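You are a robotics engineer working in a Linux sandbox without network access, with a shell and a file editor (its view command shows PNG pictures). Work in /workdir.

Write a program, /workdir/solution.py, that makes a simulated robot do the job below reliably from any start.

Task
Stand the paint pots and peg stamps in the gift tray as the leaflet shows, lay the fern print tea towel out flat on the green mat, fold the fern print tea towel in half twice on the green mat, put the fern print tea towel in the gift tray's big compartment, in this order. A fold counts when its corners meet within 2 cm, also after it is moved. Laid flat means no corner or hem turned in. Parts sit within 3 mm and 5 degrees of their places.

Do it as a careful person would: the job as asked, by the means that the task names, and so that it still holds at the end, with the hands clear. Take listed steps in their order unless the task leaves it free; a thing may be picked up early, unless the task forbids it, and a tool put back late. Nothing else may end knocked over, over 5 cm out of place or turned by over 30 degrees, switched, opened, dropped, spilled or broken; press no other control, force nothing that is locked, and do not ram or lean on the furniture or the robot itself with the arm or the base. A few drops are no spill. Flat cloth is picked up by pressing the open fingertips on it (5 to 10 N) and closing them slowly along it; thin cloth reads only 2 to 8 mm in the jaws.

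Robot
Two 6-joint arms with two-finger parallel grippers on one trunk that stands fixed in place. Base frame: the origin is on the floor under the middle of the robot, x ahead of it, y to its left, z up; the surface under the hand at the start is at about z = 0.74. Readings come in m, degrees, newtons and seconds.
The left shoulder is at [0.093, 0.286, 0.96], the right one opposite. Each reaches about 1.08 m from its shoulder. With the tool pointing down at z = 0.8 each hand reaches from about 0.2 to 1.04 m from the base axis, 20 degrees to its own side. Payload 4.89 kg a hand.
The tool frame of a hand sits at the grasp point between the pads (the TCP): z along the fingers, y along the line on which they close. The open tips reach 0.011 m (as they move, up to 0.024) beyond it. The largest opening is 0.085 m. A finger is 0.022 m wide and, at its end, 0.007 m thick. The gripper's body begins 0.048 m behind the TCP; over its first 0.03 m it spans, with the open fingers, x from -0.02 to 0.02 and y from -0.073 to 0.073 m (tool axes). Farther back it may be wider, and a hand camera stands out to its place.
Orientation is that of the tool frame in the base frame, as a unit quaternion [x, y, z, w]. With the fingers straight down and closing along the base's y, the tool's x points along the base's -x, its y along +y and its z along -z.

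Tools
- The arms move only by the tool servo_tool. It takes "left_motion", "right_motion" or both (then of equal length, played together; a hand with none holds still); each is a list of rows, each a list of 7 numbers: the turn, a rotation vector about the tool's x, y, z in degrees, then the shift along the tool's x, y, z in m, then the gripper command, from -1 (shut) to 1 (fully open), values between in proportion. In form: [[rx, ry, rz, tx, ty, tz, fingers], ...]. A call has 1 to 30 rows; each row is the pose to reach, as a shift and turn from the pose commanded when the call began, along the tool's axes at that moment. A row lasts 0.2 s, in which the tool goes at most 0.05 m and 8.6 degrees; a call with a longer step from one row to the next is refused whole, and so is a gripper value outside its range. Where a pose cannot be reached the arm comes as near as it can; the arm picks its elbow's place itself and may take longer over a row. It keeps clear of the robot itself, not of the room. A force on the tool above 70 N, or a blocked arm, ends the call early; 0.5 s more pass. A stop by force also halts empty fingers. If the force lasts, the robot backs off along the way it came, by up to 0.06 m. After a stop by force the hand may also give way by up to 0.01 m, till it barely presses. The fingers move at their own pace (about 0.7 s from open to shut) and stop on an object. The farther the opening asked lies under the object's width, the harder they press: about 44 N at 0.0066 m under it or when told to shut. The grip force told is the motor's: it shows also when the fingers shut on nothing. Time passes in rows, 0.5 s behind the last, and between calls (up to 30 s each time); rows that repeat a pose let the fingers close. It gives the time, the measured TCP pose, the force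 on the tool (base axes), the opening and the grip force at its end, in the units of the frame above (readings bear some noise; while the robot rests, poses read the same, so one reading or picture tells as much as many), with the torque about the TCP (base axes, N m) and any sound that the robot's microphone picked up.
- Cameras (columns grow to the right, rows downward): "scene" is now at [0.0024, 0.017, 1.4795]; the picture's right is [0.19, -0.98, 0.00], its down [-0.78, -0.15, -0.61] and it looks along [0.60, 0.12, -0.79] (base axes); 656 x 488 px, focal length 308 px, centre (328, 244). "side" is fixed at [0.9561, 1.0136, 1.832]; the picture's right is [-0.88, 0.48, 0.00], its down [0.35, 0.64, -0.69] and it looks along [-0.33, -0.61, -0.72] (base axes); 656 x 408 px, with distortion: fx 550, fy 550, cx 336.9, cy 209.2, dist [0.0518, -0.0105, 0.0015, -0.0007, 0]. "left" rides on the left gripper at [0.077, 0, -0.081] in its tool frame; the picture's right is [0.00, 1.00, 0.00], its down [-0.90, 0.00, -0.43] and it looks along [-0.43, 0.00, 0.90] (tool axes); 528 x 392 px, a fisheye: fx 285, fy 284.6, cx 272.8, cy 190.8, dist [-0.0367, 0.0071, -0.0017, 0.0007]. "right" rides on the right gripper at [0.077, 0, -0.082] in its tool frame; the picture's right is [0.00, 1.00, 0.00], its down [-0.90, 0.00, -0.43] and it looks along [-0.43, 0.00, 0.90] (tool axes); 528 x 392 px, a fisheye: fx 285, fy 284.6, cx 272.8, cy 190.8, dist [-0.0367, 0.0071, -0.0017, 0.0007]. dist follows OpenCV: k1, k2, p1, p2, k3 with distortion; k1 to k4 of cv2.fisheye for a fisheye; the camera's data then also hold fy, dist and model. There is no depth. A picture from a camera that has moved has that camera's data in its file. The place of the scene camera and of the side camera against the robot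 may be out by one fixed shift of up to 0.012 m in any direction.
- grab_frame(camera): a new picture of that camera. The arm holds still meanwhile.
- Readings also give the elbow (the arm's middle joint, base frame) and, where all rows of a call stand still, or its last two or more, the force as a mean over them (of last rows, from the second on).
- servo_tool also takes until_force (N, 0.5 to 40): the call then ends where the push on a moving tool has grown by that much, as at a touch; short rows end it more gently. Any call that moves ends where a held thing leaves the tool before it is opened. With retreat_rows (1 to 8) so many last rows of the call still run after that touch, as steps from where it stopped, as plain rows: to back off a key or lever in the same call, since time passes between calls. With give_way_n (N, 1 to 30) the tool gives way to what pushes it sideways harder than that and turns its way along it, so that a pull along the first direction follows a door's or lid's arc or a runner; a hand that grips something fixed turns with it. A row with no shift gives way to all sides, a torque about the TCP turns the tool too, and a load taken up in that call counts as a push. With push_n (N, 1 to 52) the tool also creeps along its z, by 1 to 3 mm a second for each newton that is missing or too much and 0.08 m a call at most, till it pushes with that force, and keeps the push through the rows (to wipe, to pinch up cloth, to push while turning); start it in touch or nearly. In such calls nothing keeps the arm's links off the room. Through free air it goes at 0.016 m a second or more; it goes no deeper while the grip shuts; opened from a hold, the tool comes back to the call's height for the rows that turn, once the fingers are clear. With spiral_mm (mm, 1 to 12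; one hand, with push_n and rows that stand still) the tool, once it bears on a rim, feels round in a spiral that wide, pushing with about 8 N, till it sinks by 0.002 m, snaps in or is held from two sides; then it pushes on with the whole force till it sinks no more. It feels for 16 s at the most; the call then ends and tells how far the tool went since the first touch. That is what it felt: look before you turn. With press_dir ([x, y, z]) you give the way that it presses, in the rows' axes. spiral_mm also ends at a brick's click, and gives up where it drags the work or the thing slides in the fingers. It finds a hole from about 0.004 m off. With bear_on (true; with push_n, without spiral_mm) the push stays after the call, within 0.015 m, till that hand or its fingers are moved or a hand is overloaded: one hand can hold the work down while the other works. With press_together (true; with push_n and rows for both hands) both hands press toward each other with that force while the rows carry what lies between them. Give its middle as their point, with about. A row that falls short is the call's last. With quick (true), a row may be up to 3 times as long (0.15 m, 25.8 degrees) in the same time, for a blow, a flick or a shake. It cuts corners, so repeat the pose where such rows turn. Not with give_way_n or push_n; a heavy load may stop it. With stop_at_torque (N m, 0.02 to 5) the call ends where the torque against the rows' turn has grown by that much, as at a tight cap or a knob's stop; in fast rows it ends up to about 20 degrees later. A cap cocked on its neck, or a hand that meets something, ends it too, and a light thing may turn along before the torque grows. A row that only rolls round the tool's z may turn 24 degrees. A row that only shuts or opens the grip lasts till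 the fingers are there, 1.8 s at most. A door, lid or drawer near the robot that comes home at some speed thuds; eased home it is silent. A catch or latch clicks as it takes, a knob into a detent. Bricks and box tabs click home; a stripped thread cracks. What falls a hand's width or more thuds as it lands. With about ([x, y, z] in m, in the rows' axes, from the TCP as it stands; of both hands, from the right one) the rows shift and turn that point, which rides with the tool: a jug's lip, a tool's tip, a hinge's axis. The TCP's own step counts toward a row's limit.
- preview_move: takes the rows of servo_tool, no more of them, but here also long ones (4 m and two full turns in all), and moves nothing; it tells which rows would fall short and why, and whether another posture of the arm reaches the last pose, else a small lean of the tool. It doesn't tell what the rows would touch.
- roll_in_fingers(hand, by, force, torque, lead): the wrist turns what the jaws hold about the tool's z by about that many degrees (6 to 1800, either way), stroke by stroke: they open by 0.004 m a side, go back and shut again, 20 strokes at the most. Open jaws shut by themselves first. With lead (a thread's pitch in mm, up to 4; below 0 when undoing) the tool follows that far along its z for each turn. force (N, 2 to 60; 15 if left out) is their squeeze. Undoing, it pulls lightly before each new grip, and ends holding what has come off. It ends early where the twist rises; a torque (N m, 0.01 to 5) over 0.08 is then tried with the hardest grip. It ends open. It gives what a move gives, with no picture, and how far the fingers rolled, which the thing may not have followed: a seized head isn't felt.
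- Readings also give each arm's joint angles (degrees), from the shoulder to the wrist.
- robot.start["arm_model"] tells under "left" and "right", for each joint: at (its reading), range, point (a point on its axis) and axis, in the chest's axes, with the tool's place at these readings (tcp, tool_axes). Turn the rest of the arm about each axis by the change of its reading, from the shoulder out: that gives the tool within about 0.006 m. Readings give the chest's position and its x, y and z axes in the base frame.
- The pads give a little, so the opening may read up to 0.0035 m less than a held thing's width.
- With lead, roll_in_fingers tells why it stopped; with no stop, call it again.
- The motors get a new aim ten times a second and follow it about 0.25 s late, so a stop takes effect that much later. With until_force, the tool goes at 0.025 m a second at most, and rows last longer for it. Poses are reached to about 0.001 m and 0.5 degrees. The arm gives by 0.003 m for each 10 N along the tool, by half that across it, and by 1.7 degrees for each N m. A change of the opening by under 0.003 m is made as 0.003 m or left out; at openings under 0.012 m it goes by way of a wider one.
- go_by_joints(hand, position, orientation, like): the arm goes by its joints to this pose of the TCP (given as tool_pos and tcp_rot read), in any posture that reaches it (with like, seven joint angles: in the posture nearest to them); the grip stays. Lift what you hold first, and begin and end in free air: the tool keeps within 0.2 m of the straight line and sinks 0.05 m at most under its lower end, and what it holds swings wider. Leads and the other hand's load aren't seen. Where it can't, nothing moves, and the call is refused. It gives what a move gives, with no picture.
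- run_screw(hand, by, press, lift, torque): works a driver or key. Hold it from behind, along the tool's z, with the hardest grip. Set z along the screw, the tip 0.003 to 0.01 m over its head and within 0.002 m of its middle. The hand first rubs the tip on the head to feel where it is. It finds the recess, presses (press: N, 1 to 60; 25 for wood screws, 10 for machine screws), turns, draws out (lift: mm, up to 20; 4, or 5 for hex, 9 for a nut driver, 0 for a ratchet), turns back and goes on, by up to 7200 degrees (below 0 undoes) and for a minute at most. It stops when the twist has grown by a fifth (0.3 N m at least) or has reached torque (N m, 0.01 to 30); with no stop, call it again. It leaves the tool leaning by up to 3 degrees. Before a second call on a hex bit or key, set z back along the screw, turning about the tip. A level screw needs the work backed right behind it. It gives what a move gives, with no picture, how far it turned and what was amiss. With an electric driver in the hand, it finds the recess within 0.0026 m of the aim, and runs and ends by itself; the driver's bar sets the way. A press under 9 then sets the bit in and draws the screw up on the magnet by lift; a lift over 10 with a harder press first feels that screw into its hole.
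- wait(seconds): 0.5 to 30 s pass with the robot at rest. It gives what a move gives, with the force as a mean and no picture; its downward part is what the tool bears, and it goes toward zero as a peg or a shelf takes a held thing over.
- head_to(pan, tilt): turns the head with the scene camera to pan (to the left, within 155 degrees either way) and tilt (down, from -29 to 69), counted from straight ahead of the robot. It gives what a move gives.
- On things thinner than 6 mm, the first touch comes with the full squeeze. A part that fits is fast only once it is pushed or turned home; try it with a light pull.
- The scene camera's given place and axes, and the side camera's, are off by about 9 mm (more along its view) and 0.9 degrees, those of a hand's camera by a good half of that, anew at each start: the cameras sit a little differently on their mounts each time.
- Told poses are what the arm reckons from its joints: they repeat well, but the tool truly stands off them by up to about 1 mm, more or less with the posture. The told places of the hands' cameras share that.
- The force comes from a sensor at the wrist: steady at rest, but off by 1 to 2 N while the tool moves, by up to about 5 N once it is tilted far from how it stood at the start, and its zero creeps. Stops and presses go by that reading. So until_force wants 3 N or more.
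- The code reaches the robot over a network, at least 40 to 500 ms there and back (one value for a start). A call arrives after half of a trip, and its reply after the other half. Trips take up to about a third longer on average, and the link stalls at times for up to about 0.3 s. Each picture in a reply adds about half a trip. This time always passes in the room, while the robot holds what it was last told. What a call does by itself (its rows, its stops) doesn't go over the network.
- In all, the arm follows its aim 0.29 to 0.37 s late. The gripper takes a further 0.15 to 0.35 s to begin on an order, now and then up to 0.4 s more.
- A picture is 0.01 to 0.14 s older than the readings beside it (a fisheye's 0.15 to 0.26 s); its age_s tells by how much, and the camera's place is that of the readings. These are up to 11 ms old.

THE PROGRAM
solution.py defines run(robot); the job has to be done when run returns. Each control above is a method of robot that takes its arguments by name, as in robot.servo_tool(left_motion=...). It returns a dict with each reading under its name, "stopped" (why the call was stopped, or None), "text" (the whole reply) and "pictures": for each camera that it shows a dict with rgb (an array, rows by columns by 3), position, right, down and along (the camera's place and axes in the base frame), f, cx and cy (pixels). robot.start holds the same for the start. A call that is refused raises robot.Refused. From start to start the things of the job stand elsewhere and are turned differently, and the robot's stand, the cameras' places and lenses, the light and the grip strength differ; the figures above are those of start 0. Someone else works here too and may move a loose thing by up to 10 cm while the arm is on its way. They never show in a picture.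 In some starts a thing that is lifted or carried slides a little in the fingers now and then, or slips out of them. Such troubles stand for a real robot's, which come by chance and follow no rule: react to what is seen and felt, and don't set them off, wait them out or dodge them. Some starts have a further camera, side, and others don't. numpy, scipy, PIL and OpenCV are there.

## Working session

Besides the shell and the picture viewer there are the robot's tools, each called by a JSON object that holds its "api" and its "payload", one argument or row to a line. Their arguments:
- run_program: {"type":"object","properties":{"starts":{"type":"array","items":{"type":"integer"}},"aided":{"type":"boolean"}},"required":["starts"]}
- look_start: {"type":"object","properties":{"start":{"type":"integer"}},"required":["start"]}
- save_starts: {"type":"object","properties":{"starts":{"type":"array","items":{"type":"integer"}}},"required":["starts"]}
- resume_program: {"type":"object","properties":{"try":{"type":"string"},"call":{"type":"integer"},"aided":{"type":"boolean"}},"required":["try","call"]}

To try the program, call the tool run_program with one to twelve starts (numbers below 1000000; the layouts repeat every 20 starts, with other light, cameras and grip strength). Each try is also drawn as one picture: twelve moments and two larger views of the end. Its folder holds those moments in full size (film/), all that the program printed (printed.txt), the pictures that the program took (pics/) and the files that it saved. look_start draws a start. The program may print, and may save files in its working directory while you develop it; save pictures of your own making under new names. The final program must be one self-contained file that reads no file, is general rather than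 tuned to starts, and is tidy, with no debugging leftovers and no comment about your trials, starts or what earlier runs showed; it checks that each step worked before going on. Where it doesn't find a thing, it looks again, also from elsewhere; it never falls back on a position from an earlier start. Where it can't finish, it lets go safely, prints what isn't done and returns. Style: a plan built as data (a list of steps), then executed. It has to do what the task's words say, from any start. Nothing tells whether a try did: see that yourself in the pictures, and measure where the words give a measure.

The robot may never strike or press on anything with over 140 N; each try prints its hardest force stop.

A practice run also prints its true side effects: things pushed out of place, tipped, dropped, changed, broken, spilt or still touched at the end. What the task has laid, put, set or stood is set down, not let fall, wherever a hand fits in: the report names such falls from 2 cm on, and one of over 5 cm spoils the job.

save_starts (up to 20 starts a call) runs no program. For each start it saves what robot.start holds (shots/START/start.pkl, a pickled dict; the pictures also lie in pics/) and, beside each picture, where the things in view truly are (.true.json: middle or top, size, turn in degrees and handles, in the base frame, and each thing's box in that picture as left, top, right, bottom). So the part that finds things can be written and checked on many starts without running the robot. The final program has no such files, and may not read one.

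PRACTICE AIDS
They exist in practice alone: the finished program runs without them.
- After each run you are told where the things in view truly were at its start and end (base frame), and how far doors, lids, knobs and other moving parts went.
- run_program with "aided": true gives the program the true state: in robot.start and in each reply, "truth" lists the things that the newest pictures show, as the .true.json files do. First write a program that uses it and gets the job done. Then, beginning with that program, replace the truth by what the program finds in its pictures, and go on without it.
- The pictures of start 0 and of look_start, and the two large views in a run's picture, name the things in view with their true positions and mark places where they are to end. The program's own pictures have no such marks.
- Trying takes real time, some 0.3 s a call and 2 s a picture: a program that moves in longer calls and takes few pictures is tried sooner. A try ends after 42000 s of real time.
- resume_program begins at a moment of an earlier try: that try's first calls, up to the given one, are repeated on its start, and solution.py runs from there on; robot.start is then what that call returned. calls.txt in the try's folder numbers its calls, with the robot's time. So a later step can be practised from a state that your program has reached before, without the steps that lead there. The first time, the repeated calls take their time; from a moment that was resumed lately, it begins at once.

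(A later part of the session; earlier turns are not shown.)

{"api": "run_program", "payload": {
  "starts": [22,23,25,26,29,31,32,34,35,37,38,39],
  "aided": true
}}

```text
start 22: the program did not end by itself; ended at 10207 s after 4730 calls; force stops 0; side effects: gift towel is still touched; picture: runs/053_start22/film.png
truly, at the start (base frame, m): gift tray middle [0.713, 0.503, 0.754], turned 99.0 degrees; teal fabric paint pot middle [0.766, -0.251, 0.771], turned -86.0 degrees; yellow fabric paint pot middle [0.865, -0.352, 0.771], turned -64.0 degrees; pink fabric paint pot middle [0.57, -0.189, 0.758], turned -134.0 degrees; blue fabric paint pot middle [0.799, -0.337, 0.771], turned -36.0 degrees; green peg stamp middle [0.711, -0.335, 0.771], turned 94.0 degrees; red peg stamp middle [0.831, -0.246, 0.771], turned 134.0 degrees; black peg stamp middle [0.716, -0.273, 0.771], turned 118.0 degrees; fern print tea towel middle [0.766, 0.024, 0.76], its own corners [[0.873, 0.07, 0.748], [0.808, -0.019, 0.741], [0.696, -0.062, 0.741], [0.703, 0.159, 0.741]], 24% lying open; green mat top [0.725, 0.07, 0.74], turned -90.0 degrees; gift tray's big compartment top [0.772, 0.512, 0.745], turned 99.0 degrees; small parts board middle [0.739, -0.293, 0.744], turned -86.0 degrees
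truly, at the end (base frame, m): gift tray middle [0.713, 0.503, 0.754], turned 99.0 degrees; teal fabric paint pot middle [0.604, 0.396, 0.767], turned -82.0 degrees; yellow fabric paint pot middle [0.595, 0.453, 0.767], turned -108.0 degrees; pink fabric paint pot middle [0.586, 0.513, 0.767], turned 162.0 degrees; blue fabric paint pot middle [0.577, 0.573, 0.767], turned -72.0 degrees; green peg stamp middle [0.66, 0.434, 0.767], turned 95.0 degrees; red peg stamp middle [0.65, 0.494, 0.767], turned 105.0 degrees; black peg stamp middle [0.641, 0.552, 0.767], turned 87.0 degrees; fern print tea towel middle [0.741, 0.04, 1.141], its own corners [[0.744, -0.041, 0.997], [0.729, 0.29, 1.176], [0.802, 0.114, 1.019], [0.733, -0.135, 1.167]], 21% lying open; green mat top [0.725, 0.07, 0.74], turned -90.0 degrees; gift tray's big compartment top [0.772, 0.512, 0.745], turned 99.0 degrees
Couldn't fold the towel in half again: the corners of the fold don't meet.
Couldn't fold the towel in half: the corners of the fold don't meet.
the fingers didn't get hold of the towel; looking again
Couldn't lay the towel out flat on the mat: the towel doesn't lie flat.
the fingers didn't get hold of the towel; looking again
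the towel isn't in the fingers; looking again
Couldn't lay the towel out flat on the mat: the towel doesn't lie flat.
a hand didn't get there with the towel; looking again
the fingers didn't get hold of the towel; looking again
the towel isn't in the fingers; looking again
Couldn't lay the towel out flat on the mat: the towel doesn't lie flat.
the towel isn't in the fingers; looking again
Couldn't lay the towel out flat on the mat: the towel doesn't lie flat.
a hand didn't get there with the towel; looking again
the towel isn't in the fingers; looking again
the fingers didn't get hold of the towel; looking again
Couldn't lay the towel out flat on the mat: the towel doesn't lie flat.
the towel isn't in the fingers; looking again
the fingers didn't get hold of the towel; looking again
Couldn't lay the towel out flat on the mat: the towel doesn't lie flat.
the towel isn't in the fingers; looking again
Couldn't lay the towel out flat on the mat: the towel doesn't lie flat.

start 23: the program did not end by itself; ended at 10460 s after 5472 calls; force stops 0; side effects: gift towel is still touched; picture: runs/053_start23/film.png
truly, at the start (base frame, m): gift tray middle [0.825, 0.397, 0.754], turned 77.0 degrees; teal fabric paint pot middle [0.816, -0.381, 0.771], turned 148.0 degrees; yellow fabric paint pot middle [0.669, -0.448, 0.771], turned -160.0 degrees; pink fabric paint pot middle [0.606, -0.352, 0.758], turned -85.0 degrees; blue fabric paint pot middle [0.883, -0.424, 0.771], turned -89.0 degrees; green peg stamp middle [0.818, -0.463, 0.771], turned -152.0 degrees; red peg stamp middle [0.882, -0.344, 0.771], turned 131.0 degrees; black peg stamp middle [0.748, -0.386, 0.771], turned -92.0 degrees; fern print tea towel middle [0.816,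 -0.076, 0.76], its own corners [[0.923, -0.03, 0.748], [0.858, -0.119, 0.741], [0.746, -0.162, 0.741], [0.753, 0.059, 0.741]], 24% lying open; green mat top [0.775, -0.03, 0.74], turned -90.0 degrees; gift tray's big compartment top [0.884, 0.383, 0.745], turned 77.0 degrees
truly, at the end (base frame, m): gift tray middle [0.825, 0.398, 0.754], turned 78.0 degrees; teal fabric paint pot middle [0.685, 0.336, 0.767], turned 148.0 degrees; yellow fabric paint pot middle [0.698, 0.395, 0.767], turned -118.0 degrees; pink fabric paint pot middle [0.71, 0.454, 0.767], turned -55.0 degrees; blue fabric paint pot middle [0.723, 0.513, 0.767], turned -51.0 degrees; green peg stamp middle [0.75, 0.352, 0.767], turned -151.0 degrees; red peg stamp middle [0.763, 0.412, 0.767], turned 177.0 degrees; black peg stamp middle [0.775, 0.471, 0.767], turned -47.0 degrees; fern print tea towel middle [0.853, -0.036, 0.748], its own corners [[0.893, 0.214, 0.77], [0.767, -0.12, 0.77], [0.84, -0.228, 0.741], [0.729, 0.039, 0.741]], 44% lying open; green mat top [0.775, -0.03, 0.74], turned -90.0 degrees; gift tray's big compartment top [0.884, 0.385, 0.745], turned 78.0 degrees; gift set leaflet middle [1.131, -0.001, 0.873], turned -92.0 degrees; small parts board middle [0.787, -0.385, 0.744], turned -89.0 degrees
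the yellow pot didn't get there; looking again
the blue pot's hole isn't to be seen; looking again
the fingers missed the green stamp; looking again
the fingers missed the green stamp; looking again
the red stamp didn't get there; looking again
the fingers didn't get hold of the towel; looking again
Couldn't lay the towel out flat on the mat: the towel doesn't lie flat.
Couldn't lay the towel out flat on the mat: the towel doesn't lie flat.
the towel isn't in the fingers; looking again
Couldn't lay the towel out flat on the mat: the towel doesn't lie flat.
Couldn't fold the towel in half: the corners of the fold don't meet.
Couldn't lay the towel out flat on the mat: the towel doesn't lie flat.
the towel isn't in the fingers; looking again
no corner of the towel is within reach; looking again
Couldn't lay the towel out flat on the mat: the towel doesn't lie flat.
the fingers didn't get hold of the towel; looking again
the fingers didn't get hold of the towel; looking again
Couldn't lay the towel out flat on the mat: the towel doesn't lie flat.
Couldn't fold the towel in half: the corners of the fold don't meet.
Couldn't lay the towel out flat on the mat: the towel doesn't lie flat.
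the towel isn't in the fingers; looking again
Couldn't lay the towel out flat on the mat: the towel doesn't lie flat.
the fingers didn't get hold of the towel; looking again
the towel isn't in the fingers; looking again

start 25: the program ran to its end; ended at 10053 s after 4692 calls; force stops 0; side effects: none; picture: runs/053_start25/film.png
truly, at the start (base frame, m): gift tray middle [0.717, 0.508, 0.754], turned -102.0 degrees; teal fabric paint pot middle [0.715, -0.25, 0.771], turned -90.0 degrees; yellow fabric paint pot middle [0.81, -0.259, 0.771], turned 40.0 degrees; pink fabric paint pot middle [0.505, -0.364, 0.758], turned 93.0 degrees; blue fabric paint pot middle [0.78, -0.33, 0.771], turned -90.0 degrees; green peg stamp middle [0.653, -0.33, 0.771], turned 90.0 degrees; red peg stamp middle [0.705, -0.333, 0.771], turned -127.0 degrees; black peg stamp middle [0.664, -0.268, 0.771], turned 125.0 degrees; fern print tea towel middle [0.716, 0.024, 0.76], its own corners [[0.823, 0.07, 0.748], [0.758, -0.019, 0.741], [0.646, -0.062, 0.741], [0.653, 0.159, 0.741]], 24% lying open; green mat top [0.675, 0.07, 0.74], turned -90.0 degrees; gift tray's big compartment top [0.658, 0.52, 0.745], turned -102.0 degrees; small parts board middle [0.685, -0.29, 0.744], turned -90.0 degrees
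truly, at the end (base frame, m): gift tray middle [0.717, 0.508, 0.754], turned -102.0 degrees; teal fabric paint pot middle [0.857, 0.57, 0.767], turned -90.0 degrees; yellow fabric paint pot middle [0.844, 0.511, 0.767], turned 86.0 degrees; pink fabric paint pot middle [0.833, 0.453, 0.767], turned 56.0 degrees; blue fabric paint pot middle [0.82, 0.394, 0.767], turned -60.0 degrees; green peg stamp middle [0.793, 0.554, 0.767], turned 90.0 degrees; red peg stamp middle [0.779, 0.495, 0.767], turned -83.0 degrees; black peg stamp middle [0.767, 0.436, 0.767], turned 170.0 degrees; fern print tea towel middle [0.654, 0.52, 0.75], its own corners [[0.693, 0.394, 0.747], [0.697, 0.434, 0.751], [0.698, 0.4, 0.753], [0.7, 0.4, 0.747]], 26% lying open; green mat top [0.675, 0.07, 0.74], turned -90.0 degrees; gift tray's big compartment top [0.658, 0.52, 0.745], turned -102.0 degrees; small parts board middle [0.685, -0.29, 0.744], turned -90.0 degrees
Couldn't fold the towel in half again: the corners of the fold don't meet.
the fingers didn't get hold of the towel; looking again
the fingers didn't get hold of the towel; looking again
Couldn't fold the towel in half again: the corners of the fold don't meet.
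Couldn't fold the towel in half again: the corners of the fold don't meet.
Couldn't fold the towel in half again: the corners of the fold don't meet.
the towel isn't in the fingers; looking again
Couldn't lay the towel out flat on the mat: the towel doesn't lie flat.
the towel isn't in the fingers; looking again
the fingers didn't get hold of the towel; looking again
Couldn't lay the towel out flat on the mat: the towel doesn't lie flat.
Couldn't fold the towel in half: the corners of the fold don't meet.
the towel isn't in the fingers; looking again
Couldn't lay the towel out flat on the mat: the towel doesn't lie flat.
the fingers didn't get hold of the towel; looking again
Couldn't fold the towel in half: the corners of the fold don't meet.
the fingers didn't get hold of the towel; looking again
the fingers didn't get hold of the towel; looking again
Couldn't lay the towel out flat on the mat: the towel doesn't lie flat.
The job is done.
t 10052.8 real 38598

start 26: the program ran to its end; ended at 319 s after 79 calls; force stops 0; side effects: none; picture: runs/053_start26/film.png
truly, at the start (base frame, m): gift tray middle [0.829, 0.452, 0.754], turned -99.0 degrees; teal fabric paint pot middle [0.787, -0.298, 0.771], turned -89.0 degrees; yellow fabric paint pot middle [0.723, -0.286, 0.771], turned -81.0 degrees; pink fabric paint pot middle [0.607, -0.313, 0.758], turned 93.0 degrees; blue fabric paint pot middle [0.88, -0.38, 0.771], turned -90.0 degrees; green peg stamp middle [0.817, -0.364, 0.771], turned 75.0 degrees; red peg stamp middle [0.88, -0.3, 0.771], turned 130.0 degrees; black peg stamp middle [0.765, -0.36, 0.771], turned -113.0 degrees; fern print tea towel middle [0.816, -0.026, 0.76], its own corners [[0.923, 0.02, 0.748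], [0.858, -0.069, 0.741], [0.746, -0.112, 0.741], [0.753, 0.109, 0.741]], 24% lying open; green mat top [0.775, 0.02, 0.74], turned -90.0 degrees; gift tray's big compartment top [0.77, 0.462, 0.745], turned -99.0 degrees; small parts board middle [0.785, -0.34, 0.744], turned -90.0 degrees
truly, at the end (base frame, m): gift tray middle [0.828, 0.449, 0.754], turned -100.0 degrees; teal fabric paint pot middle [0.971, 0.514, 0.772], turned -91.0 degrees; yellow fabric paint pot middle [0.723, -0.286, 0.771], turned -81.0 degrees; pink fabric paint pot middle [0.607, -0.313, 0.758], turned 93.0 degrees; blue fabric paint pot middle [0.88, -0.38, 0.771], turned -90.0 degrees; green peg stamp middle [0.817, -0.364, 0.771], turned 75.0 degrees; red peg stamp middle [0.88, -0.3, 0.771], turned 130.0 degrees; black peg stamp middle [0.765, -0.36, 0.771], turned -113.0 degrees; fern print tea towel middle [0.816, -0.026, 0.76], its own corners [[0.923, 0.02, 0.748], [0.858, -0.069, 0.741], [0.746, -0.112, 0.741], [0.753, 0.109, 0.741]], 24% lying open; green mat top [0.775, 0.02, 0.74], turned -90.0 degrees; gift tray's big compartment top [0.769, 0.459, 0.745], turned -100.0 degrees; small parts board middle [0.785, -0.34, 0.744], turned -90.0 degrees
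Couldn't stand the teal pot in its hole: the teal pot isn't in its hole.
Couldn't stand the teal pot in its hole: the teal pot isn't in its hole.
Couldn't stand the teal pot in its hole: the teal pot isn't in its hole.
Couldn't stand the teal pot in its hole: the teal pot isn't in its hole.
Couldn't stand the teal pot in its hole: the teal pot isn't in its hole.
Couldn't stand the teal pot in its hole: the teal pot isn't in its hole.
Couldn't stand the teal pot in its hole: the teal pot isn't in its hole.
Couldn't stand the teal pot in its hole: the teal pot isn't in its hole.
Couldn't stand the teal pot in its hole: the teal pot isn't in its hole.
Couldn't stand the teal pot in its hole: the teal pot isn't in its hole.
Couldn't stand the teal pot in its hole: the teal pot isn't in its hole.
Not done: stand the teal pot in its hole; stand the yellow pot in its hole; stand the pink pot in its hole; stand the blue pot in its hole; stand the green stamp in its hole; stand the red stamp in its hole; stand the black stamp in its hole; check that every part sits in its hole; lay the towel out flat on the mat; fold the towel in half; fold the towel in half again; find the tray again; put the towel in the big compartment; take the hands away.
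t 318.4 real 454

start 29: the program ran to its end; ended at 8560 s after 4355 calls; force stops 0; side effects: none; picture: runs/053_start29/film.png
truly, at the start (base frame, m): gift tray middle [0.792, 0.438, 0.754], turned -167.0 degrees; teal fabric paint pot middle [0.762, -0.37, 0.771], turned -98.0 degrees; yellow fabric paint pot middle [0.628, -0.432, 0.771], turned -98.0 degrees; pink fabric paint pot middle [0.652, -0.273, 0.758], turned 174.0 degrees; blue fabric paint pot middle [0.816, -0.458, 0.771], turned -98.0 degrees; green peg stamp middle [0.742, -0.459, 0.771], turned 49.0 degrees; red peg stamp middle [0.827, -0.378, 0.771], turned 122.0 degrees; black peg stamp middle [0.701, -0.361, 0.771], turned 162.0 degrees; fern print tea towel middle [0.766, -0.076, 0.76], its own corners [[0.873, -0.03, 0.748], [0.808, -0.119, 0.741], [0.696, -0.162, 0.741], [0.703, 0.059, 0.741]], 24% lying open; green mat top [0.725, -0.03, 0.74], turned -90.0 degrees; gift tray's big compartment top [0.779, 0.497, 0.745], turned -167.0 degrees
truly, at the end (base frame, m): gift tray middle [0.79, 0.438, 0.754], turned -168.0 degrees; teal fabric paint pot middle [0.905, 0.336, 0.767], turned -99.0 degrees; yellow fabric paint pot middle [0.846, 0.322, 0.767], turned 143.0 degrees; pink fabric paint pot middle [0.786, 0.309, 0.767], turned 136.0 degrees; blue fabric paint pot middle [0.728, 0.298, 0.767], turned -99.0 degrees; green peg stamp middle [0.863, 0.388, 0.767], turned 34.0 degrees; red peg stamp middle [0.804, 0.375, 0.767], turned 113.0 degrees; black peg stamp middle [0.745, 0.363, 0.767], turned 148.0 degrees; fern print tea towel middle [0.776, 0.505, 0.751], its own corners [[0.673, 0.436, 0.757], [0.67, 0.439, 0.746], [0.699, 0.41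, 0.746], [0.692, 0.418, 0.75]], 27% lying open; green mat top [0.725, -0.03, 0.74], turned -90.0 degrees; gift tray's big compartment top [0.778, 0.496, 0.745], turned -168.0 degrees; small parts board middle [0.727, -0.405, 0.744], turned -98.0 degrees
the yellow pot didn't get there; looking again
the fingers didn't get hold of the towel; looking again
Couldn't lay the towel out flat on the mat: the towel doesn't lie flat.
Couldn't lay the towel out flat on the mat: the towel doesn't lie flat.
the fingers didn't get hold of the towel; looking again
Couldn't lay the towel out flat on the mat: the towel doesn't lie flat.
the fingers didn't get hold of the towel; looking again
the fingers didn't get hold of the towel; looking again
no corner of the towel is within reach; looking again
the fingers didn't get hold of the towel; looking again
Couldn't lay the towel out flat on the mat: the towel doesn't lie flat.
the fingers didn't get hold of the towel; looking again
Couldn't lay the towel out flat on the mat: the towel doesn't lie flat.
the fingers didn't get hold of the towel; looking again
the fingers didn't get hold of the towel; looking again
Couldn't lay the towel out flat on the mat: the towel doesn't lie flat.
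no corner of the towel is within reach; looking again
no corner of the towel is within reach; looking again
no corner of the towel is within reach; looking again
the fingers didn't get hold of the towel; looking again
the towel isn't in the fingers; looking again
Couldn't lay the towel out flat on the mat: the towel doesn't lie flat.
the towel isn't in the fingers; looking again
The job is done.
t 8559.5 real 36312

start 31: the program ran to its end; ended at 4240 s after 2222 calls; force stops 0; side effects: none; picture: runs/053_start31/film.png
truly, at the start (base frame, m): gift tray middle [0.735, 0.531, 0.754], turned -90.0 degrees; teal fabric paint pot middle [0.824, -0.255, 0.771], turned -98.0 degrees; yellow fabric paint pot middle [0.672, -0.213, 0.771], turned -126.0 degrees; pink fabric paint pot middle [0.56, -0.255, 0.758], turned -85.0 degrees; blue fabric paint pot middle [0.707, -0.297, 0.771], turned 85.0 degrees; green peg stamp middle [0.761, -0.305, 0.771], turned 65.0 degrees; red peg stamp middle [0.829, -0.349, 0.771], turned -16.0 degrees; black peg stamp middle [0.735, -0.358, 0.771], turned -67.0 degrees; fern print tea towel middle [0.766, 0.024, 0.76], its own corners [[0.873, 0.07, 0.748], [0.808, -0.019, 0.741], [0.696, -0.062, 0.741], [0.703, 0.159, 0.741]], 24% lying open; green mat top [0.725, 0.07, 0.74], turned -90.0 degrees; gift tray's big compartment top [0.675, 0.531, 0.745], turned -90.0 degrees; small parts board middle [0.735, -0.29, 0.744], turned -90.0 degrees
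truly, at the end (base frame, m): gift tray middle [0.735, 0.531, 0.754], turned -90.0 degrees; teal fabric paint pot middle [0.859, 0.621, 0.767], turned -98.0 degrees; yellow fabric paint pot middle [0.859, 0.56, 0.767], turned -172.0 degrees; pink fabric paint pot middle [0.859, 0.5, 0.767], turned -128.0 degrees; blue fabric paint pot middle [0.859, 0.441, 0.767], turned 38.0 degrees; green peg stamp middle [0.8, 0.591, 0.767], turned 64.0 degrees; red peg stamp middle [0.798, 0.53, 0.767], turned -75.0 degrees; black peg stamp middle [0.798, 0.47, 0.767], turned -126.0 degrees; fern print tea towel middle [0.671, 0.532, 0.749], its own corners [[0.728, 0.419, 0.753], [0.733, 0.422, 0.748], [0.739, 0.423, 0.746], [0.731, 0.428, 0.76]], 26% lying open; green mat top [0.725, 0.07, 0.74], turned -90.0 degrees; gift tray's big compartment top [0.675, 0.531, 0.745], turned -90.0 degrees; small parts board middle [0.735, -0.29, 0.744], turned -90.0 degrees
Couldn't fold the towel in half again: the corners of the fold don't meet.
Couldn't fold the towel in half: the corners of the fold don't meet.
the fingers didn't get hold of the towel; looking again
Couldn't lay the towel out flat on the mat: the towel doesn't lie flat.
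the towel isn't in the fingers; looking again
the fingers didn't get hold of the towel; looking again
the fingers didn't get hold of the towel; looking again
Couldn't lay the towel out flat on the mat: the towel doesn't lie flat.
the towel isn't in the fingers; looking again
The job is done.
t 4239.9 real 14382

start 32: the program ran to its end; ended at 7302 s after 3216 calls; force stops 0; side effects: none; picture: runs/053_start32/film.png
truly, at the start (base frame, m): gift tray middle [0.718, 0.428, 0.754], turned -72.0 degrees; teal fabric paint pot middle [0.705, -0.341, 0.771], turned -172.0 degrees; yellow fabric paint pot middle [0.58, -0.443, 0.771], turned 87.0 degrees; pink fabric paint pot middle [0.573, -0.315, 0.771], turned 14.0 degrees; blue fabric paint pot middle [0.774, -0.351, 0.771], turned -33.0 degrees; green peg stamp middle [0.65, -0.383, 0.771], turned 15.0 degrees; red peg stamp middle [0.653, -0.459, 0.771], turned -174.0 degrees; black peg stamp middle [0.717, -0.433, 0.771], turned 82.0 degrees; fern print tea towel middle [0.716, -0.076, 0.76], its own corners [[0.823, -0.03, 0.748], [0.758, -0.119, 0.741], [0.646, -0.162, 0.741], [0.653, 0.059, 0.741]], 24% lying open; green mat top [0.675, -0.03, 0.74], turned -90.0 degrees; gift tray's big compartment top [0.661, 0.409, 0.745], turned -72.0 degrees; small parts board middle [0.685, -0.39, 0.744], turned -90.0 degrees
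truly, at the end (base frame, m): gift tray middle [0.718, 0.428, 0.754], turned -72.0 degrees; teal fabric paint pot middle [0.81, 0.551, 0.767], turned -154.0 degrees; yellow fabric paint pot middle [0.827, 0.494, 0.767], turned 57.0 degrees; pink fabric paint pot middle [0.846, 0.437, 0.767], turned -17.0 degrees; blue fabric paint pot middle [0.865, 0.38, 0.767], turned -61.0 degrees; green peg stamp middle [0.761, 0.504, 0.767], turned 14.0 degrees; red peg stamp middle [0.78, 0.447, 0.767], turned 143.0 degrees; black peg stamp middle [0.798, 0.39, 0.767], turned 37.0 degrees; fern print tea towel middle [0.661, 0.404, 0.749], its own corners [[0.756, 0.323, 0.763], [0.736, 0.335, 0.747], [0.757, 0.321, 0.746], [0.749, 0.32, 0.749]], 26% lying open; green mat top [0.675, -0.03, 0.74], turned -90.0 degrees; gift tray's big compartment top [0.661, 0.409, 0.745], turned -72.0 degrees; small parts board middle [0.685, -0.39, 0.744], turned -90.0 degrees
the fingers missed the teal pot; looking again
the teal pot didn't get there; looking again
Couldn't fold the towel in half again: the corners of the fold don't meet.
Couldn't fold the towel in half again: the corners of the fold don't meet.
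Couldn't put the towel in the big compartment: the towel doesn't lie neatly in the big compartment.
the fingers didn't get hold of the towel; looking again
Couldn't fold the towel in half: the corners of the fold don't meet.
the towel isn't in the fingers; looking again
the fingers didn't get hold of the towel; looking again
the fingers didn't get hold of the towel; looking again
Couldn't lay the towel out flat on the mat: the towel doesn't lie flat.
the fingers didn't get hold of the towel; looking again
Couldn't fold the towel in half: the corners of the fold don't meet.
Couldn't fold the towel in half: the corners of the fold don't meet.
the fingers didn't get hold of the towel; looking again
the towel isn't in the fingers; looking again
The job is done.
t 7301.4 real 28070

start 34: the program ran to its end; ended at 8527 s after 4378 calls; force stops 0; side effects: none; picture: runs/053_start34/film.png
truly, at the start (base frame, m): gift tray middle [0.797, 0.433, 0.754], turned 81.0 degrees; teal fabric paint pot middle [0.809, -0.293, 0.771], turned -89.0 degrees; yellow fabric paint pot middle [0.654, -0.375, 0.771], turned -168.0 degrees; pink fabric paint pot middle [0.705, -0.311, 0.771], turned -12.0 degrees; blue fabric paint pot middle [0.876, -0.371, 0.771], turned -89.0 degrees; green peg stamp middle [0.749, -0.374, 0.771], turned 91.0 degrees; red peg stamp middle [0.874, -0.291, 0.771], turned 131.0 degrees; black peg stamp middle [0.825, -0.359, 0.771], turned 72.0 degrees; fern print tea towel middle [0.816, -0.026, 0.76], its own corners [[0.923, 0.02, 0.748], [0.858, -0.069, 0.741], [0.746, -0.112, 0.741], [0.753, 0.109, 0.741]], 24% lying open; green mat top [0.775, 0.02, 0.74], turned -90.0 degrees; gift tray's big compartment top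 [0.857, 0.423, 0.745], turned 81.0 degrees; small parts board middle [0.78, -0.333, 0.744], turned -89.0 degrees
truly, at the end (base frame, m): gift tray middle [0.799, 0.438, 0.754], turned 82.0 degrees; teal fabric paint pot middle [0.665, 0.364, 0.767], turned -87.0 degrees; yellow fabric paint pot middle [0.673, 0.425, 0.767], turned -122.0 degrees; pink fabric paint pot middle [0.68, 0.484, 0.767], turned 35.0 degrees; blue fabric paint pot middle [0.689, 0.544, 0.767], turned -42.0 degrees; green peg stamp middle [0.729, 0.386, 0.767], turned 93.0 degrees; red peg stamp middle [0.737, 0.446, 0.767], turned 163.0 degrees; black peg stamp middle [0.744, 0.506, 0.767], turned 102.0 degrees; fern print tea towel middle [0.804, 0.039, 0.748], its own corners [[0.864, 0.275, 0.741], [0.693, -0.035, 0.741], [0.839, -0.137, 0.741], [0.677, 0.147, 0.751]], 44% lying open; green mat top [0.775, 0.02, 0.74], turned -90.0 degrees; gift tray's big compartment top [0.859, 0.43, 0.745], turned 82.0 degrees; small parts board middle [0.78, -0.333, 0.744], turned -89.0 degrees; gift set leaflet middle [1.12, 0.005, 0.873], turned -85.0 degrees
the towel isn't in the fingers; looking again
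Couldn't lay the towel out flat on the mat: the towel doesn't lie flat.
Couldn't fold the towel in half again: the corners of the fold don't meet.
Couldn't fold the towel in half again: the corners of the fold don't meet.
Couldn't fold the towel in half: the corners of the fold don't meet.
the towel isn't in the fingers; looking again
Couldn't fold the towel in half: the corners of the fold don't meet.
the fingers didn't get hold of the towel; looking again
Couldn't fold the towel in half: the corners of the fold don't meet.
Couldn't fold the towel in half: the corners of the fold don't meet.
Couldn't lay the towel out flat on the mat: the towel doesn't lie flat.
Couldn't fold the towel in half again: the corners of the fold don't meet.
no corner of the towel is within reach; looking again
the fingers didn't get hold of the towel; looking again
Couldn't lay the towel out flat on the mat: the towel doesn't lie flat.
the fingers didn't get hold of the towel; looking again
the towel isn't where it was; looking again
Couldn't lay the towel out flat on the mat: the towel doesn't lie flat.
Not done: lay the towel out flat on the mat; fold the towel in half; fold the towel in half again; find the tray again; put the towel in the big compartment; take the hands away.
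t 8526.7 real 33574

start 35: the program ran to its end; ended at 8956 s after 4519 calls; force stops 0; side effects: none; picture: runs/053_start35/film.png
truly, at the start (base frame, m): gift tray middle [0.541, 0.496, 0.754], turned -178.0 degrees; teal fabric paint pot middle [0.617, -0.232, 0.771], turned -92.0 degrees; yellow fabric paint pot middle [0.475, -0.291, 0.771], turned 63.0 degrees; pink fabric paint pot middle [0.475, -0.391, 0.758], turned -179.0 degrees; blue fabric paint pot middle [0.652, -0.349, 0.771], turned 94.0 degrees; green peg stamp middle [0.555, -0.329, 0.771], turned 77.0 degrees; red peg stamp middle [0.682, -0.234, 0.771], turned 128.0 degrees; black peg stamp middle [0.558, -0.245, 0.771], turned 150.0 degrees; fern print tea towel middle [0.616, 0.024, 0.76], its own corners [[0.723, 0.07, 0.748], [0.658, -0.019, 0.741], [0.546, -0.062, 0.741], [0.553, 0.159, 0.741]], 24% lying open; green mat top [0.575, 0.07, 0.74], turned -90.0 degrees; gift tray's big compartment top [0.539, 0.556, 0.745], turned -178.0 degrees; small parts board middle [0.586, -0.272, 0.744], turned -92.0 degrees
truly, at the end (base frame, m): gift tray middle [0.538, 0.504, 0.754], turned -176.0 degrees; teal fabric paint pot middle [0.636, 0.385, 0.767], turned -90.0 degrees; yellow fabric paint pot middle [0.577, 0.382, 0.767], turned 64.0 degrees; pink fabric paint pot middle [0.517, 0.378, 0.767], turned 7.0 degrees; blue fabric paint pot middle [0.457, 0.373, 0.767], turned 95.0 degrees; green peg stamp middle [0.602, 0.444, 0.767], turned 79.0 degrees; red peg stamp middle [0.542, 0.439, 0.767], turned 130.0 degrees; black peg stamp middle [0.483, 0.435, 0.767], turned 152.0 degrees; fern print tea towel middle [0.512, 0.064, 0.743], its own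 corners [[0.41, 0.269, 0.746], [0.493, -0.138, 0.743], [0.498, -0.167, 0.743], [0.401, 0.255, 0.743]], 49% lying open; green mat top [0.575, 0.07, 0.74], turned -90.0 degrees; gift tray's big compartment top [0.534, 0.563, 0.745], turned -176.0 degrees; small parts board middle [0.586, -0.272, 0.744], turned -92.0 degrees; gift set leaflet middle [0.945, 0.17, 0.873], turned -78.0 degrees
Couldn't fold the towel in half again: the corners of the fold don't meet.
Couldn't fold the towel in half again: the corners of the fold don't meet.
no corner of the towel is within reach; looking again
no corner of the towel is within reach; looking again
no corner of the towel is within reach; looking again
the towel isn't in the fingers; looking again
Couldn't lay the towel out flat on the mat: the towel doesn't lie flat.
the fingers didn't get hold of the towel; looking again
the fingers didn't get hold of the towel; looking again
Couldn't lay the towel out flat on the mat: the towel doesn't lie flat.
the fingers didn't get hold of the towel; looking again
Couldn't lay the towel out flat on the mat: the towel doesn't lie flat.
Couldn't fold the towel in half: the corners of the fold don't meet.
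Couldn't fold the towel in half again: the corners of the fold don't meet.
the fingers didn't get hold of the towel; looking again
the fingers didn't get hold of the towel; looking again
no corner of the towel is within reach; looking again
no corner of the towel is within reach; looking again
no corner of the towel is within reach; looking again
the towel isn't in the fingers; looking again
the fingers didn't get hold of the towel; looking again
Couldn't lay the towel out flat on the mat: the towel doesn't lie flat.
the towel isn't in the fingers; looking again
the fingers didn't get hold of the towel; looking again
the towel isn't in the fingers; looking again
Couldn't fold the towel in half again: the corners of the fold don't meet.
Couldn't fold the towel in half again: the corners of the fold don't meet.
no corner of the towel is within reach; looking again
no corner of the towel is within reach; looking again
no corner of the towel is within reach; looking again
the fingers didn't get hold of the towel; looking again
Couldn't fold the towel in half: the corners of the fold don't meet.
Not done: lay the towel out flat on the mat; fold the towel in half; fold the towel in half again; find the tray again; put the towel in the big compartment; take the hands away.
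t 8956.2 real 36339

start 37: the program ran to its end; ended at 7893 s after 4198 calls; force stops 0; side effects: none; picture: runs/053_start37/film.png
truly, at the start (base frame, m): gift tray middle [0.775, 0.519, 0.754], turned 101.0 degrees; teal fabric paint pot middle [0.765, -0.25, 0.771], turned -90.0 degrees; yellow fabric paint pot middle [0.563, -0.394, 0.758], turned -59.0 degrees; pink fabric paint pot middle [0.617, -0.161, 0.758], turned -4.0 degrees; blue fabric paint pot middle [0.799, -0.335, 0.771], turned -15.0 degrees; green peg stamp middle [0.736, -0.312, 0.771], turned -105.0 degrees; red peg stamp middle [0.7, -0.365, 0.771], turned 138.0 degrees; black peg stamp middle [0.703, -0.25, 0.771], turned 170.0 degrees; fern print tea towel middle [0.703, 0.005, 0.756], its own corners [[0.804, 0.092, 0.741], [0.76, -0.022, 0.741], [0.616, -0.08, 0.741], [0.645, 0.094, 0.753]], 31% lying open; green mat top [0.725, 0.07, 0.74], turned -90.0 degrees; gift tray's big compartment top [0.834, 0.531, 0.745], turned 101.0 degrees; small parts board middle [0.735, -0.29, 0.744], turned -90.0 degrees
truly, at the end (base frame, m): gift tray middle [0.763, 0.485, 0.754], turned 109.0 degrees; teal fabric paint pot middle [0.675, 0.36, 0.767], turned -82.0 degrees; yellow fabric paint pot middle [0.656, 0.417, 0.767], turned -112.0 degrees; pink fabric paint pot middle [0.636, 0.474, 0.767], turned -39.0 degrees; blue fabric paint pot middle [0.616, 0.531, 0.767], turned -44.0 degrees; green peg stamp middle [0.722, 0.408, 0.767], turned -101.0 degrees; red peg stamp middle [0.701, 0.465, 0.767], turned 123.0 degrees; black peg stamp middle [0.682, 0.521, 0.767], turned 156.0 degrees; fern print tea towel middle [0.659, 0.059, 0.744], its own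 corners [[0.564, 0.265, 0.742], [0.643, -0.151, 0.754], [0.645, -0.175, 0.744], [0.542, 0.248, 0.741]], 50% lying open; green mat top [0.725, 0.07, 0.74], turned -90.0 degrees; gift tray's big compartment top [0.819, 0.504, 0.745], turned 109.0 degrees; small parts board middle [0.735, -0.29, 0.744], turned -90.0 degrees; gift set leaflet middle [1.046, 0.075, 0.873], turned -89.0 degrees
again
the fingers missed the yellow pot; looking again
the fingers missed the yellow pot; looking again
the fingers missed the yellow pot; looking again
the fingers missed the yellow pot; looking again
the fingers missed the yellow pot; looking again
the fingers missed the yellow pot; looking again
the fingers missed the yellow pot; looking again
the fingers missed the yellow pot; looking again
the fingers missed the yellow pot; looking again
the fingers missed the yellow pot; looking again
the fingers missed the yellow pot; looking again
the fingers missed the yellow pot; looking again
the fingers missed the yellow pot; looking again
the fingers missed the yellow pot; looking again
the fingers missed the yellow pot; looking again
the fingers missed the yellow pot; looking again
the fingers missed the yellow pot; looking again
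Couldn't stand the yellow pot in its hole: the yellow pot isn't in its hole.
the fingers missed the yellow pot; looking again
the fingers missed the yellow pot; looking again
the fingers missed the yellow pot; looking again
the fingers missed the yellow pot; looking again
the fingers missed the yellow pot; looking again
the fingers missed the yellow pot; looking again
the fingers missed the yellow pot; looking again
the fingers missed the yellow pot; looking again
the fingers missed the yellow pot; looking again
the yellow pot didn't get there; looking again
the pink pot didn't get there; looking again
the blue pot didn't get there; looking again
the green stamp didn't get there; looking again
the red stamp didn't get there; looking again
the black stamp didn't get there; looking again
Couldn't fold the towel in half again: the corners of the fold don't meet.
Couldn't lay the towel out flat on the mat: the towel doesn't lie flat.
Couldn't fold the towel in half again: the corners of the fold don't meet.
the towel isn't in the fingers; looking again
Couldn't lay the towel out flat on the mat: the towel doesn't lie flat.
Couldn't lay the towel out flat on the mat: the towel doesn't lie flat.
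the towel isn't in the fingers; looking again
Couldn't fold the towel in half: the corners of the fold don't meet.
Couldn't fold the towel in half: the corners of the fold don't meet.
Couldn't fold the towel in half: the corners of the fold don't meet.
Not done: lay the towel out flat on the mat; fold the towel in half; fold the towel in half again; find the tray again; put the towel in the big compartment; take the hands away.
t 7893.0 real 26538

start 38: the program did not end by itself; ended at 9721 s after 4251 calls; force stops 0; side effects: gift towel is still touched; picture: runs/053_start38/film.png
truly, at the start (base frame, m): gift tray middle [0.708, 0.36, 0.754], turned -86.0 degrees; teal fabric paint pot middle [0.715, -0.4, 0.771], turned -90.0 degrees; yellow fabric paint pot middle [0.598, -0.47, 0.771], turned -37.0 degrees; pink fabric paint pot middle [0.511, -0.397, 0.758], turned -92.0 degrees; blue fabric paint pot middle [0.718, -0.452, 0.771], turned 87.0 degrees; green peg stamp middle [0.691, -0.508, 0.771], turned -92.0 degrees; red peg stamp middle [0.78, -0.4, 0.771], turned 130.0 degrees; black peg stamp middle [0.653, -0.4, 0.771], turned 170.0 degrees; fern print tea towel middle [0.67, -0.13, 0.759], its own corners [[0.783, -0.069, 0.755], [0.721, -0.169, 0.741], [0.631, -0.229, 0.741], [0.614, -0.003, 0.741]], 26% lying open; green mat top [0.675, -0.08, 0.74], turned -90.0 degrees; gift tray's big compartment top [0.649, 0.356, 0.745], turned -86.0 degrees; small parts board middle [0.685, -0.44, 0.744], turned -90.0 degrees
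truly, at the end (base frame, m): gift tray middle [0.709, 0.36, 0.754], turned -86.0 degrees; teal fabric paint pot middle [0.826, 0.46, 0.767], turned -93.0 degrees; yellow fabric paint pot middle [0.831, 0.4, 0.767], turned -82.0 degrees; pink fabric paint pot middle [0.835, 0.34, 0.767], turned -140.0 degrees; blue fabric paint pot middle [0.839, 0.28, 0.767], turned 48.0 degrees; green peg stamp middle [0.769, 0.425, 0.767], turned -93.0 degrees; red peg stamp middle [0.773, 0.365, 0.767], turned 100.0 degrees; black peg stamp middle [0.778, 0.305, 0.767], turned 141.0 degrees; fern print tea towel middle [0.659, -0.097, 1.143], its own corners [[0.647, -0.28, 1.151], [0.664, 0.014, 1.049], [0.687, 0.102, 1.117], [0.618, -0.185, 1.02]], 17% lying open; green mat top [0.675, -0.08, 0.74], turned -90.0 degrees; gift tray's big compartment top [0.649, 0.356, 0.745], turned -86.0 degrees
Couldn't fold the towel in half again: the corners of the fold don't meet.
Couldn't lay the towel out flat on the mat: the towel doesn't lie flat.
the fingers didn't get hold of the towel; looking again
Couldn't fold the towel in half: the corners of the fold don't meet.
Couldn't fold the towel in half again: the corners of the fold don't meet.
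the fingers didn't get hold of the towel; looking again
Couldn't lay the towel out flat on the mat: the towel doesn't lie flat.
the fingers didn't get hold of the towel; looking again
Couldn't lay the towel out flat on the mat: the towel doesn't lie flat.
Couldn't lay the towel out flat on the mat: the towel doesn't lie flat.
the fingers didn't get hold of the towel; looking again
the towel isn't in the fingers; looking again
Couldn't lay the towel out flat on the mat: the towel doesn't lie flat.
the towel isn't in the fingers; looking again
Couldn't lay the towel out flat on the mat: the towel doesn't lie flat.

start 39: the program ran to its end; ended at 4271 s after 2162 calls; force stops 0; side effects: none; picture: runs/053_start39/film.png
truly, at the start (base frame, m): gift tray middle [0.719, 0.379, 0.754], turned 89.0 degrees; teal fabric paint pot middle [0.77, -0.436, 0.771], turned 86.0 degrees; yellow fabric paint pot middle [0.641, -0.414, 0.771], turned -130.0 degrees; pink fabric paint pot middle [0.644, -0.312, 0.771], turned -150.0 degrees; blue fabric paint pot middle [0.83, -0.43, 0.771], turned -90.0 degrees; green peg stamp middle [0.703, -0.43, 0.771], turned 90.0 degrees; red peg stamp middle [0.762, -0.351, 0.771], turned -149.0 degrees; black peg stamp middle [0.703, -0.35, 0.771], turned 170.0 degrees; fern print tea towel middle [0.766, -0.076, 0.76], its own corners [[0.873, -0.03, 0.748], [0.808, -0.119, 0.741], [0.696, -0.162, 0.741], [0.703, 0.059, 0.741]], 24% lying open; green mat top [0.725, -0.03, 0.74], turned -90.0 degrees; gift tray's big compartment top [0.779, 0.378, 0.745], turned 89.0 degrees; small parts board middle [0.735, -0.39, 0.744], turned -90.0 degrees
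truly, at the end (base frame, m): gift tray middle [0.719, 0.379, 0.754], turned 89.0 degrees; teal fabric paint pot middle [0.594, 0.292, 0.767], turned 82.0 degrees; yellow fabric paint pot middle [0.595, 0.353, 0.767], turned -176.0 degrees; pink fabric paint pot middle [0.597, 0.412, 0.767], turned 165.0 degrees; blue fabric paint pot middle [0.598, 0.472, 0.767], turned -135.0 degrees; green peg stamp middle [0.654, 0.32, 0.767], turned 90.0 degrees; red peg stamp middle [0.656, 0.381, 0.767], turned 151.0 degrees; black peg stamp middle [0.656, 0.44, 0.767], turned 110.0 degrees; fern print tea towel middle [0.776, 0.384, 0.75], its own corners [[0.837, 0.276, 0.762], [0.837, 0.282, 0.746], [0.831, 0.268, 0.746], [0.831, 0.271, 0.754]], 26% lying open; green mat top [0.725, -0.03, 0.74], turned -90.0 degrees; gift tray's big compartment top [0.779, 0.378, 0.745], turned 89.0 degrees; small parts board middle [0.735, -0.39, 0.744], turned -90.0 degrees
Couldn't lay the towel out flat on the mat: the towel doesn't lie flat.
the towel isn't in the fingers; looking again
the fingers didn't get hold of the towel; looking again
Couldn't lay the towel out flat on the mat: the towel doesn't lie flat.
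the fingers didn't get hold of the towel; looking again
Couldn't lay the towel out flat on the mat: the towel doesn't lie flat.
The job is done.
t 4271.1 real 15303
```

```bash
cd /workdir && du -sh runs/053_* | tr '\n' ' ' && df -h . | tail -1 && python dev/fs.py runs/053_start39 runs/053_start31 | cut -c1-2600
```

```text
814M	runs/053_start22 1004M	runs/053_start23 749M	runs/053_start25 22M	runs/053_start26 752M	runs/053_start29 355M	runs/053_start31 549M	runs/053_start32 733M	runs/053_start34 772M	runs/053_start35 665M	runs/053_start37 747M	runs/053_start38 369M	runs/053_start39 /dev/vda        252G   12G   70G  15% /
053_start39: te? ye... pi bl gr re bl. found7 max1mm/0deg/-1z t399
   |c229 o01 .24 L3d hang |c244 o02 .39 R2b diag s414 |c269 o03 .58 L2c shor s230 |c294 o04 .71 R3a hang |c312 o05 .38 L3c diag s484 |c337 o06 .56 R2d hang |c355 o07 .31 L4c diag s378 hang |c378 o08 .46 R5a diag s396 |c403 o09 .49 L3b hang |c421 o10 .38 R2d diag s488 |c447 o11 .45 L3c hang |c465 o12 .30 R6a diag s404 |c490 o13 .21 L4b shor s338 hang |c513 o14 .35 R3d diag s419 |c538 o15 .57 L3a shor s251 |c563 o16 .78 R2c hang |c581 o17 .35 L3a diag s445 |c606 o18 .51 R2d shor s216 |c631 o19 .78 L2c long s383 |c658 o20 .96 (402 269 425 277) L3c R2d long s345 |c687 o21 .97 (404 270 429 284) L2c R3d long s345 |c716 o22 .98 (407 269 429 284) L3c hang |c731 o23 .46 R3a diag s472 |c756 o24 .53 L2d shor s207 FAILED the towel doesn't lie flat put t1539
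   |c788 o25 .17 L4c hang |c803 o26 .24 R7a diag s351 hang |c826 o27 .44 L3c diag s467 |c851 o28 .48 R3b shor s235 |c876 o29 .82 L3a long s376 |c903 o30 .90 (386 212 431 270) L2a R2b long s329 |c932 o31 .92 (373 211 431 280) L2d hang |c947 o32 .58 R3b diag s456 |c972 o33 .53 L3c shor s206 |c997 o34 .75 R3d long s381 |c1024 o35 .97 (414 263 424 287) L3c R3d long s346 |c1053 o36 .98 (414 271 429 283) L3c R3d long s346 |c1082 o37 .98 (414 272 432 283) R3d hang |c1098 o38 .51 L2b diag s471 |c1123 o39 .56 R2c shor !empty hang |c1145 o40 .36 L3a diag s491 |c1170 o41 .55 R2d shor s210 |c1195 o42 .82 L6c long s385 |c1222 o43 .96 (417 259 418 285) L3c R2d long s363 |c1251 o44 .95 (415 261 419 288) L2c R3d long s348 |c1280 o45 .95 (416 258 425 284) L3c hang |c1295 o46 .52 R5a diag s459 |c1320 o47 .58 L40d |c1336 o48 .56 L3b hang FAILED the towel doesn't lie flat put t2679
   |c1361 o49 .23 L40b |c1377 o50 .23 L4d hang |c1392 o51 .41 R3b diag s435 |c1417 o52 .62 L2c shor s216 |c1442 o53 .73 R2d long s380 |c1469 o54 .94 (400 252 410 282) L2c R2d long s348 |c1498 o55 .96 (402 264 398 282) R3a hang |c1514 o56 .30 L8c diag s425 |c1539 o57 .46 R2a hang |c1557 o58 .40 L2c diag s436 |c1582 o59 .55 R3b shor s236 |c1607 o60 .78 L3a long s353 |c1634 o61 .96 (397 254 426 289) L2a R2b long s347 |c1663 o62 .97 (406 248 388 291) L3a R2b long s349 |c1692 o63 .74 L4d hang |c1707 o64 .60 R3b diag s483 |c1732 o65 .54 L2a hang |c1750 o66 .39 R4c diag s438 |c1775 o67 .25 L4a hang |c1793 o68 .35 R4c diag s449 |c1818 o69 .30 L5d hang |c1836 o70 .21 R4d diag s262 hang |c1859 o71 .35 L3d diag s392 |c1884 o72 .71 R2b hang FAILED the towel doesn't lie flat put t3759
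   |c1910 o73 .20 R3a hang |c1926 o74 .35 L2c diag s491 |c1952 o75 .41 R3a hang |c1970 o76 .29 L3b diag s385 hang |c1993 o77 .30 R3a diag s401 |c2018 o78 .57 L2d shor s217 |c2043 o79 .80 R2c long s374 |c2070 o80 .97 (414 263 428 283) FLAT
   L4a R3b s413 |c2099 o81 .49 F[33 21] L3b R6b |c2128 o82 .26 F[29 10 18 11 15 20] found6 max1mm/0deg/-1zxx scoop 0.0038 tilt 40 STOW[17 9 15 11 19 15]True END t4269
053_start31: te? ye pi?^ bl gr re.... bl found7 max1mm/0deg/-1z t420
   |c234 o01 .24 L3d hang |c249 o02 .38 R2b diag s419 |c274 o03 .57 L3c shor s242 |c299 o04 .74 R3d long s383 |c326 o05 .98 (435 274 432 292) L2c R3d long s349 |c355 o06 .99 (435 282 430 293) L3c R3d long s346 |c384 o07 1.01 (435 287 434 291) FLAT
   L7b R8a s411 |c415 o08 .52 F[9 9] L3d R3b |c444 o09 .36 F[27 77]REJ FAILED the corners of the fold don't put |c451 o10 .36 t831
   |c457 o11 .36 L8d hang |c472 o12 .27 R4b diag s351 hang |c495 o13 .48 L3d diag s447 |c520 o14 .53 R2a shor s207 |c545 o15 .66 L2b long s381 |c572 o16 .97 (430 287 424 261) L3b R2a long s346 |c601 o17 1.00 (430 286 424 276) L3b R3a long s347 |c630 o18 1.01 (432 293 424 280) FLAT
   L4c R3d s405 |c661 o19 .47 F[2 15]REJ FAILED the corners of the fold don't put |c668 o20 .47 t1227
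   |c674 o21 .47 L2b R3d long s368 |c703 o22 .56 R2a hang |c719 o23 .36 L4c diag s484 |c744 o24 .35 R2b hang |c762 o25 .45 L4d diag s406 |c787 o26 .52 R3c hang |c805 o27 .31 L2a diag s451 |c830 o28 .60 R40b |c846 o29 .59 R3c hang |c864 o30 .45 L11a diag s444 |c889 o31 .52 R3d shor s264 |c914 o32 .58 L3c long s347 |c941 o33 .96 (414 264 426 257) L3c hang |c956 o34 .34 R2a diag s429 |c981 o35 .61 L3b hang |c999 o36 .44 R3d diag s468 |c1025 o37 .30 L3b hang |c1043 o38 .32 R2d diag s353 hang |c1066 o39 .33 L4b diag s410 |c1091 o40 .50 R3d hang |c1109 o41 .33 L4b diag s450 |c1134 o42 .44 R4c shor s210 |c1159 o43 .50 L3d long s364 |c1186 o44 .93 (425 265 406 277) L2d R2c long s348 FAILED the towel doesn't lie flat put t2277
   |c1218 o45 .94 (423 269 398 275) L3d R2c long !empty hang |c1243 o46 .53 R40b hang |c1261 o47 .56 R2b diag s482 |c1286 o48 .55 L3a hang |c1304 o49 .52 R3c diag s475 |c1329 o50 .55 L3b shor s250 |c1354 o51 .81 R2a long s384 |c1381 o52 .97 (430 276 389 268) L2b R3a long s347 |c1410 o53 .97 (432 287 383 272) L3b R3a long s347 |c1439 o54 .97 (433 285 382 272) R3a hang |c1455 o55 .49 L3c diag s467 |c1480 o56 .51 R3b shor s226 |c1505 o57 .56 L40a |c1521 o58 .55 L2a long s378 |c1548 o59 .96 (430 274 383 276) L2a R3b long s346 |c1577 o60 .98 (431 277 388 278) L3a R3b long s347 |c1606 o61 .99 (436 277 388 277) L3a hang |c1621 o62 .33 R4c diag s399 |c1646 o63 .67 L2a hang |c1664 o64 .29 R4c diag s486 |c1689 o65 .53 L3b shor s214 |c1714 o66 .79 R2a long s381 |c1741 o67 .98 (429 277 392 284) L3b R3a long s346 |c1770 o68 .98 (433 287 379 282) L3b R2a long s345 FAILED the towel doesn't lie flat put t3421
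   |c1802 o69 .97 (432 284 379 283) L2b R3a long s346 |c1831 o70 .97 (432 282 381 283) L2b R3a long s346 |c1860 o71 .97 (433 284 380 283) L2b R3a long s345 |c1889 o72 .98 (432 285 381 286) R3a hang |c1905 o73 .36 L7c diag s484 |c1930 o74 .51 R3b hang |c1948 o75 .33 L3a diag s375 hang |c1972 o76 .25 R2c diag s373 hang |c1995 o77 .55 L7d diag !empty hang |c2017 o78 .46 L3d diag s488 |c2043 o79 .37 R3a hang |c2061 o80 .36 L4c diag s477 |c2086 o81 .52 R2b shor s229 |c2111 o82 .81 L2a long s376 |c2138 o83 .98 (434 286 415 280) FLAT
   L3d R3c s411 |c2169 o84 .51 F[29 13] L4c R4d |c2198 o85 .26 F[9 16 3 12 8 18] found7 max1mm/0deg/-1z scoop 0.0068 tilt 40 STOW[8 17 6 12 14 14]True END t4238
```

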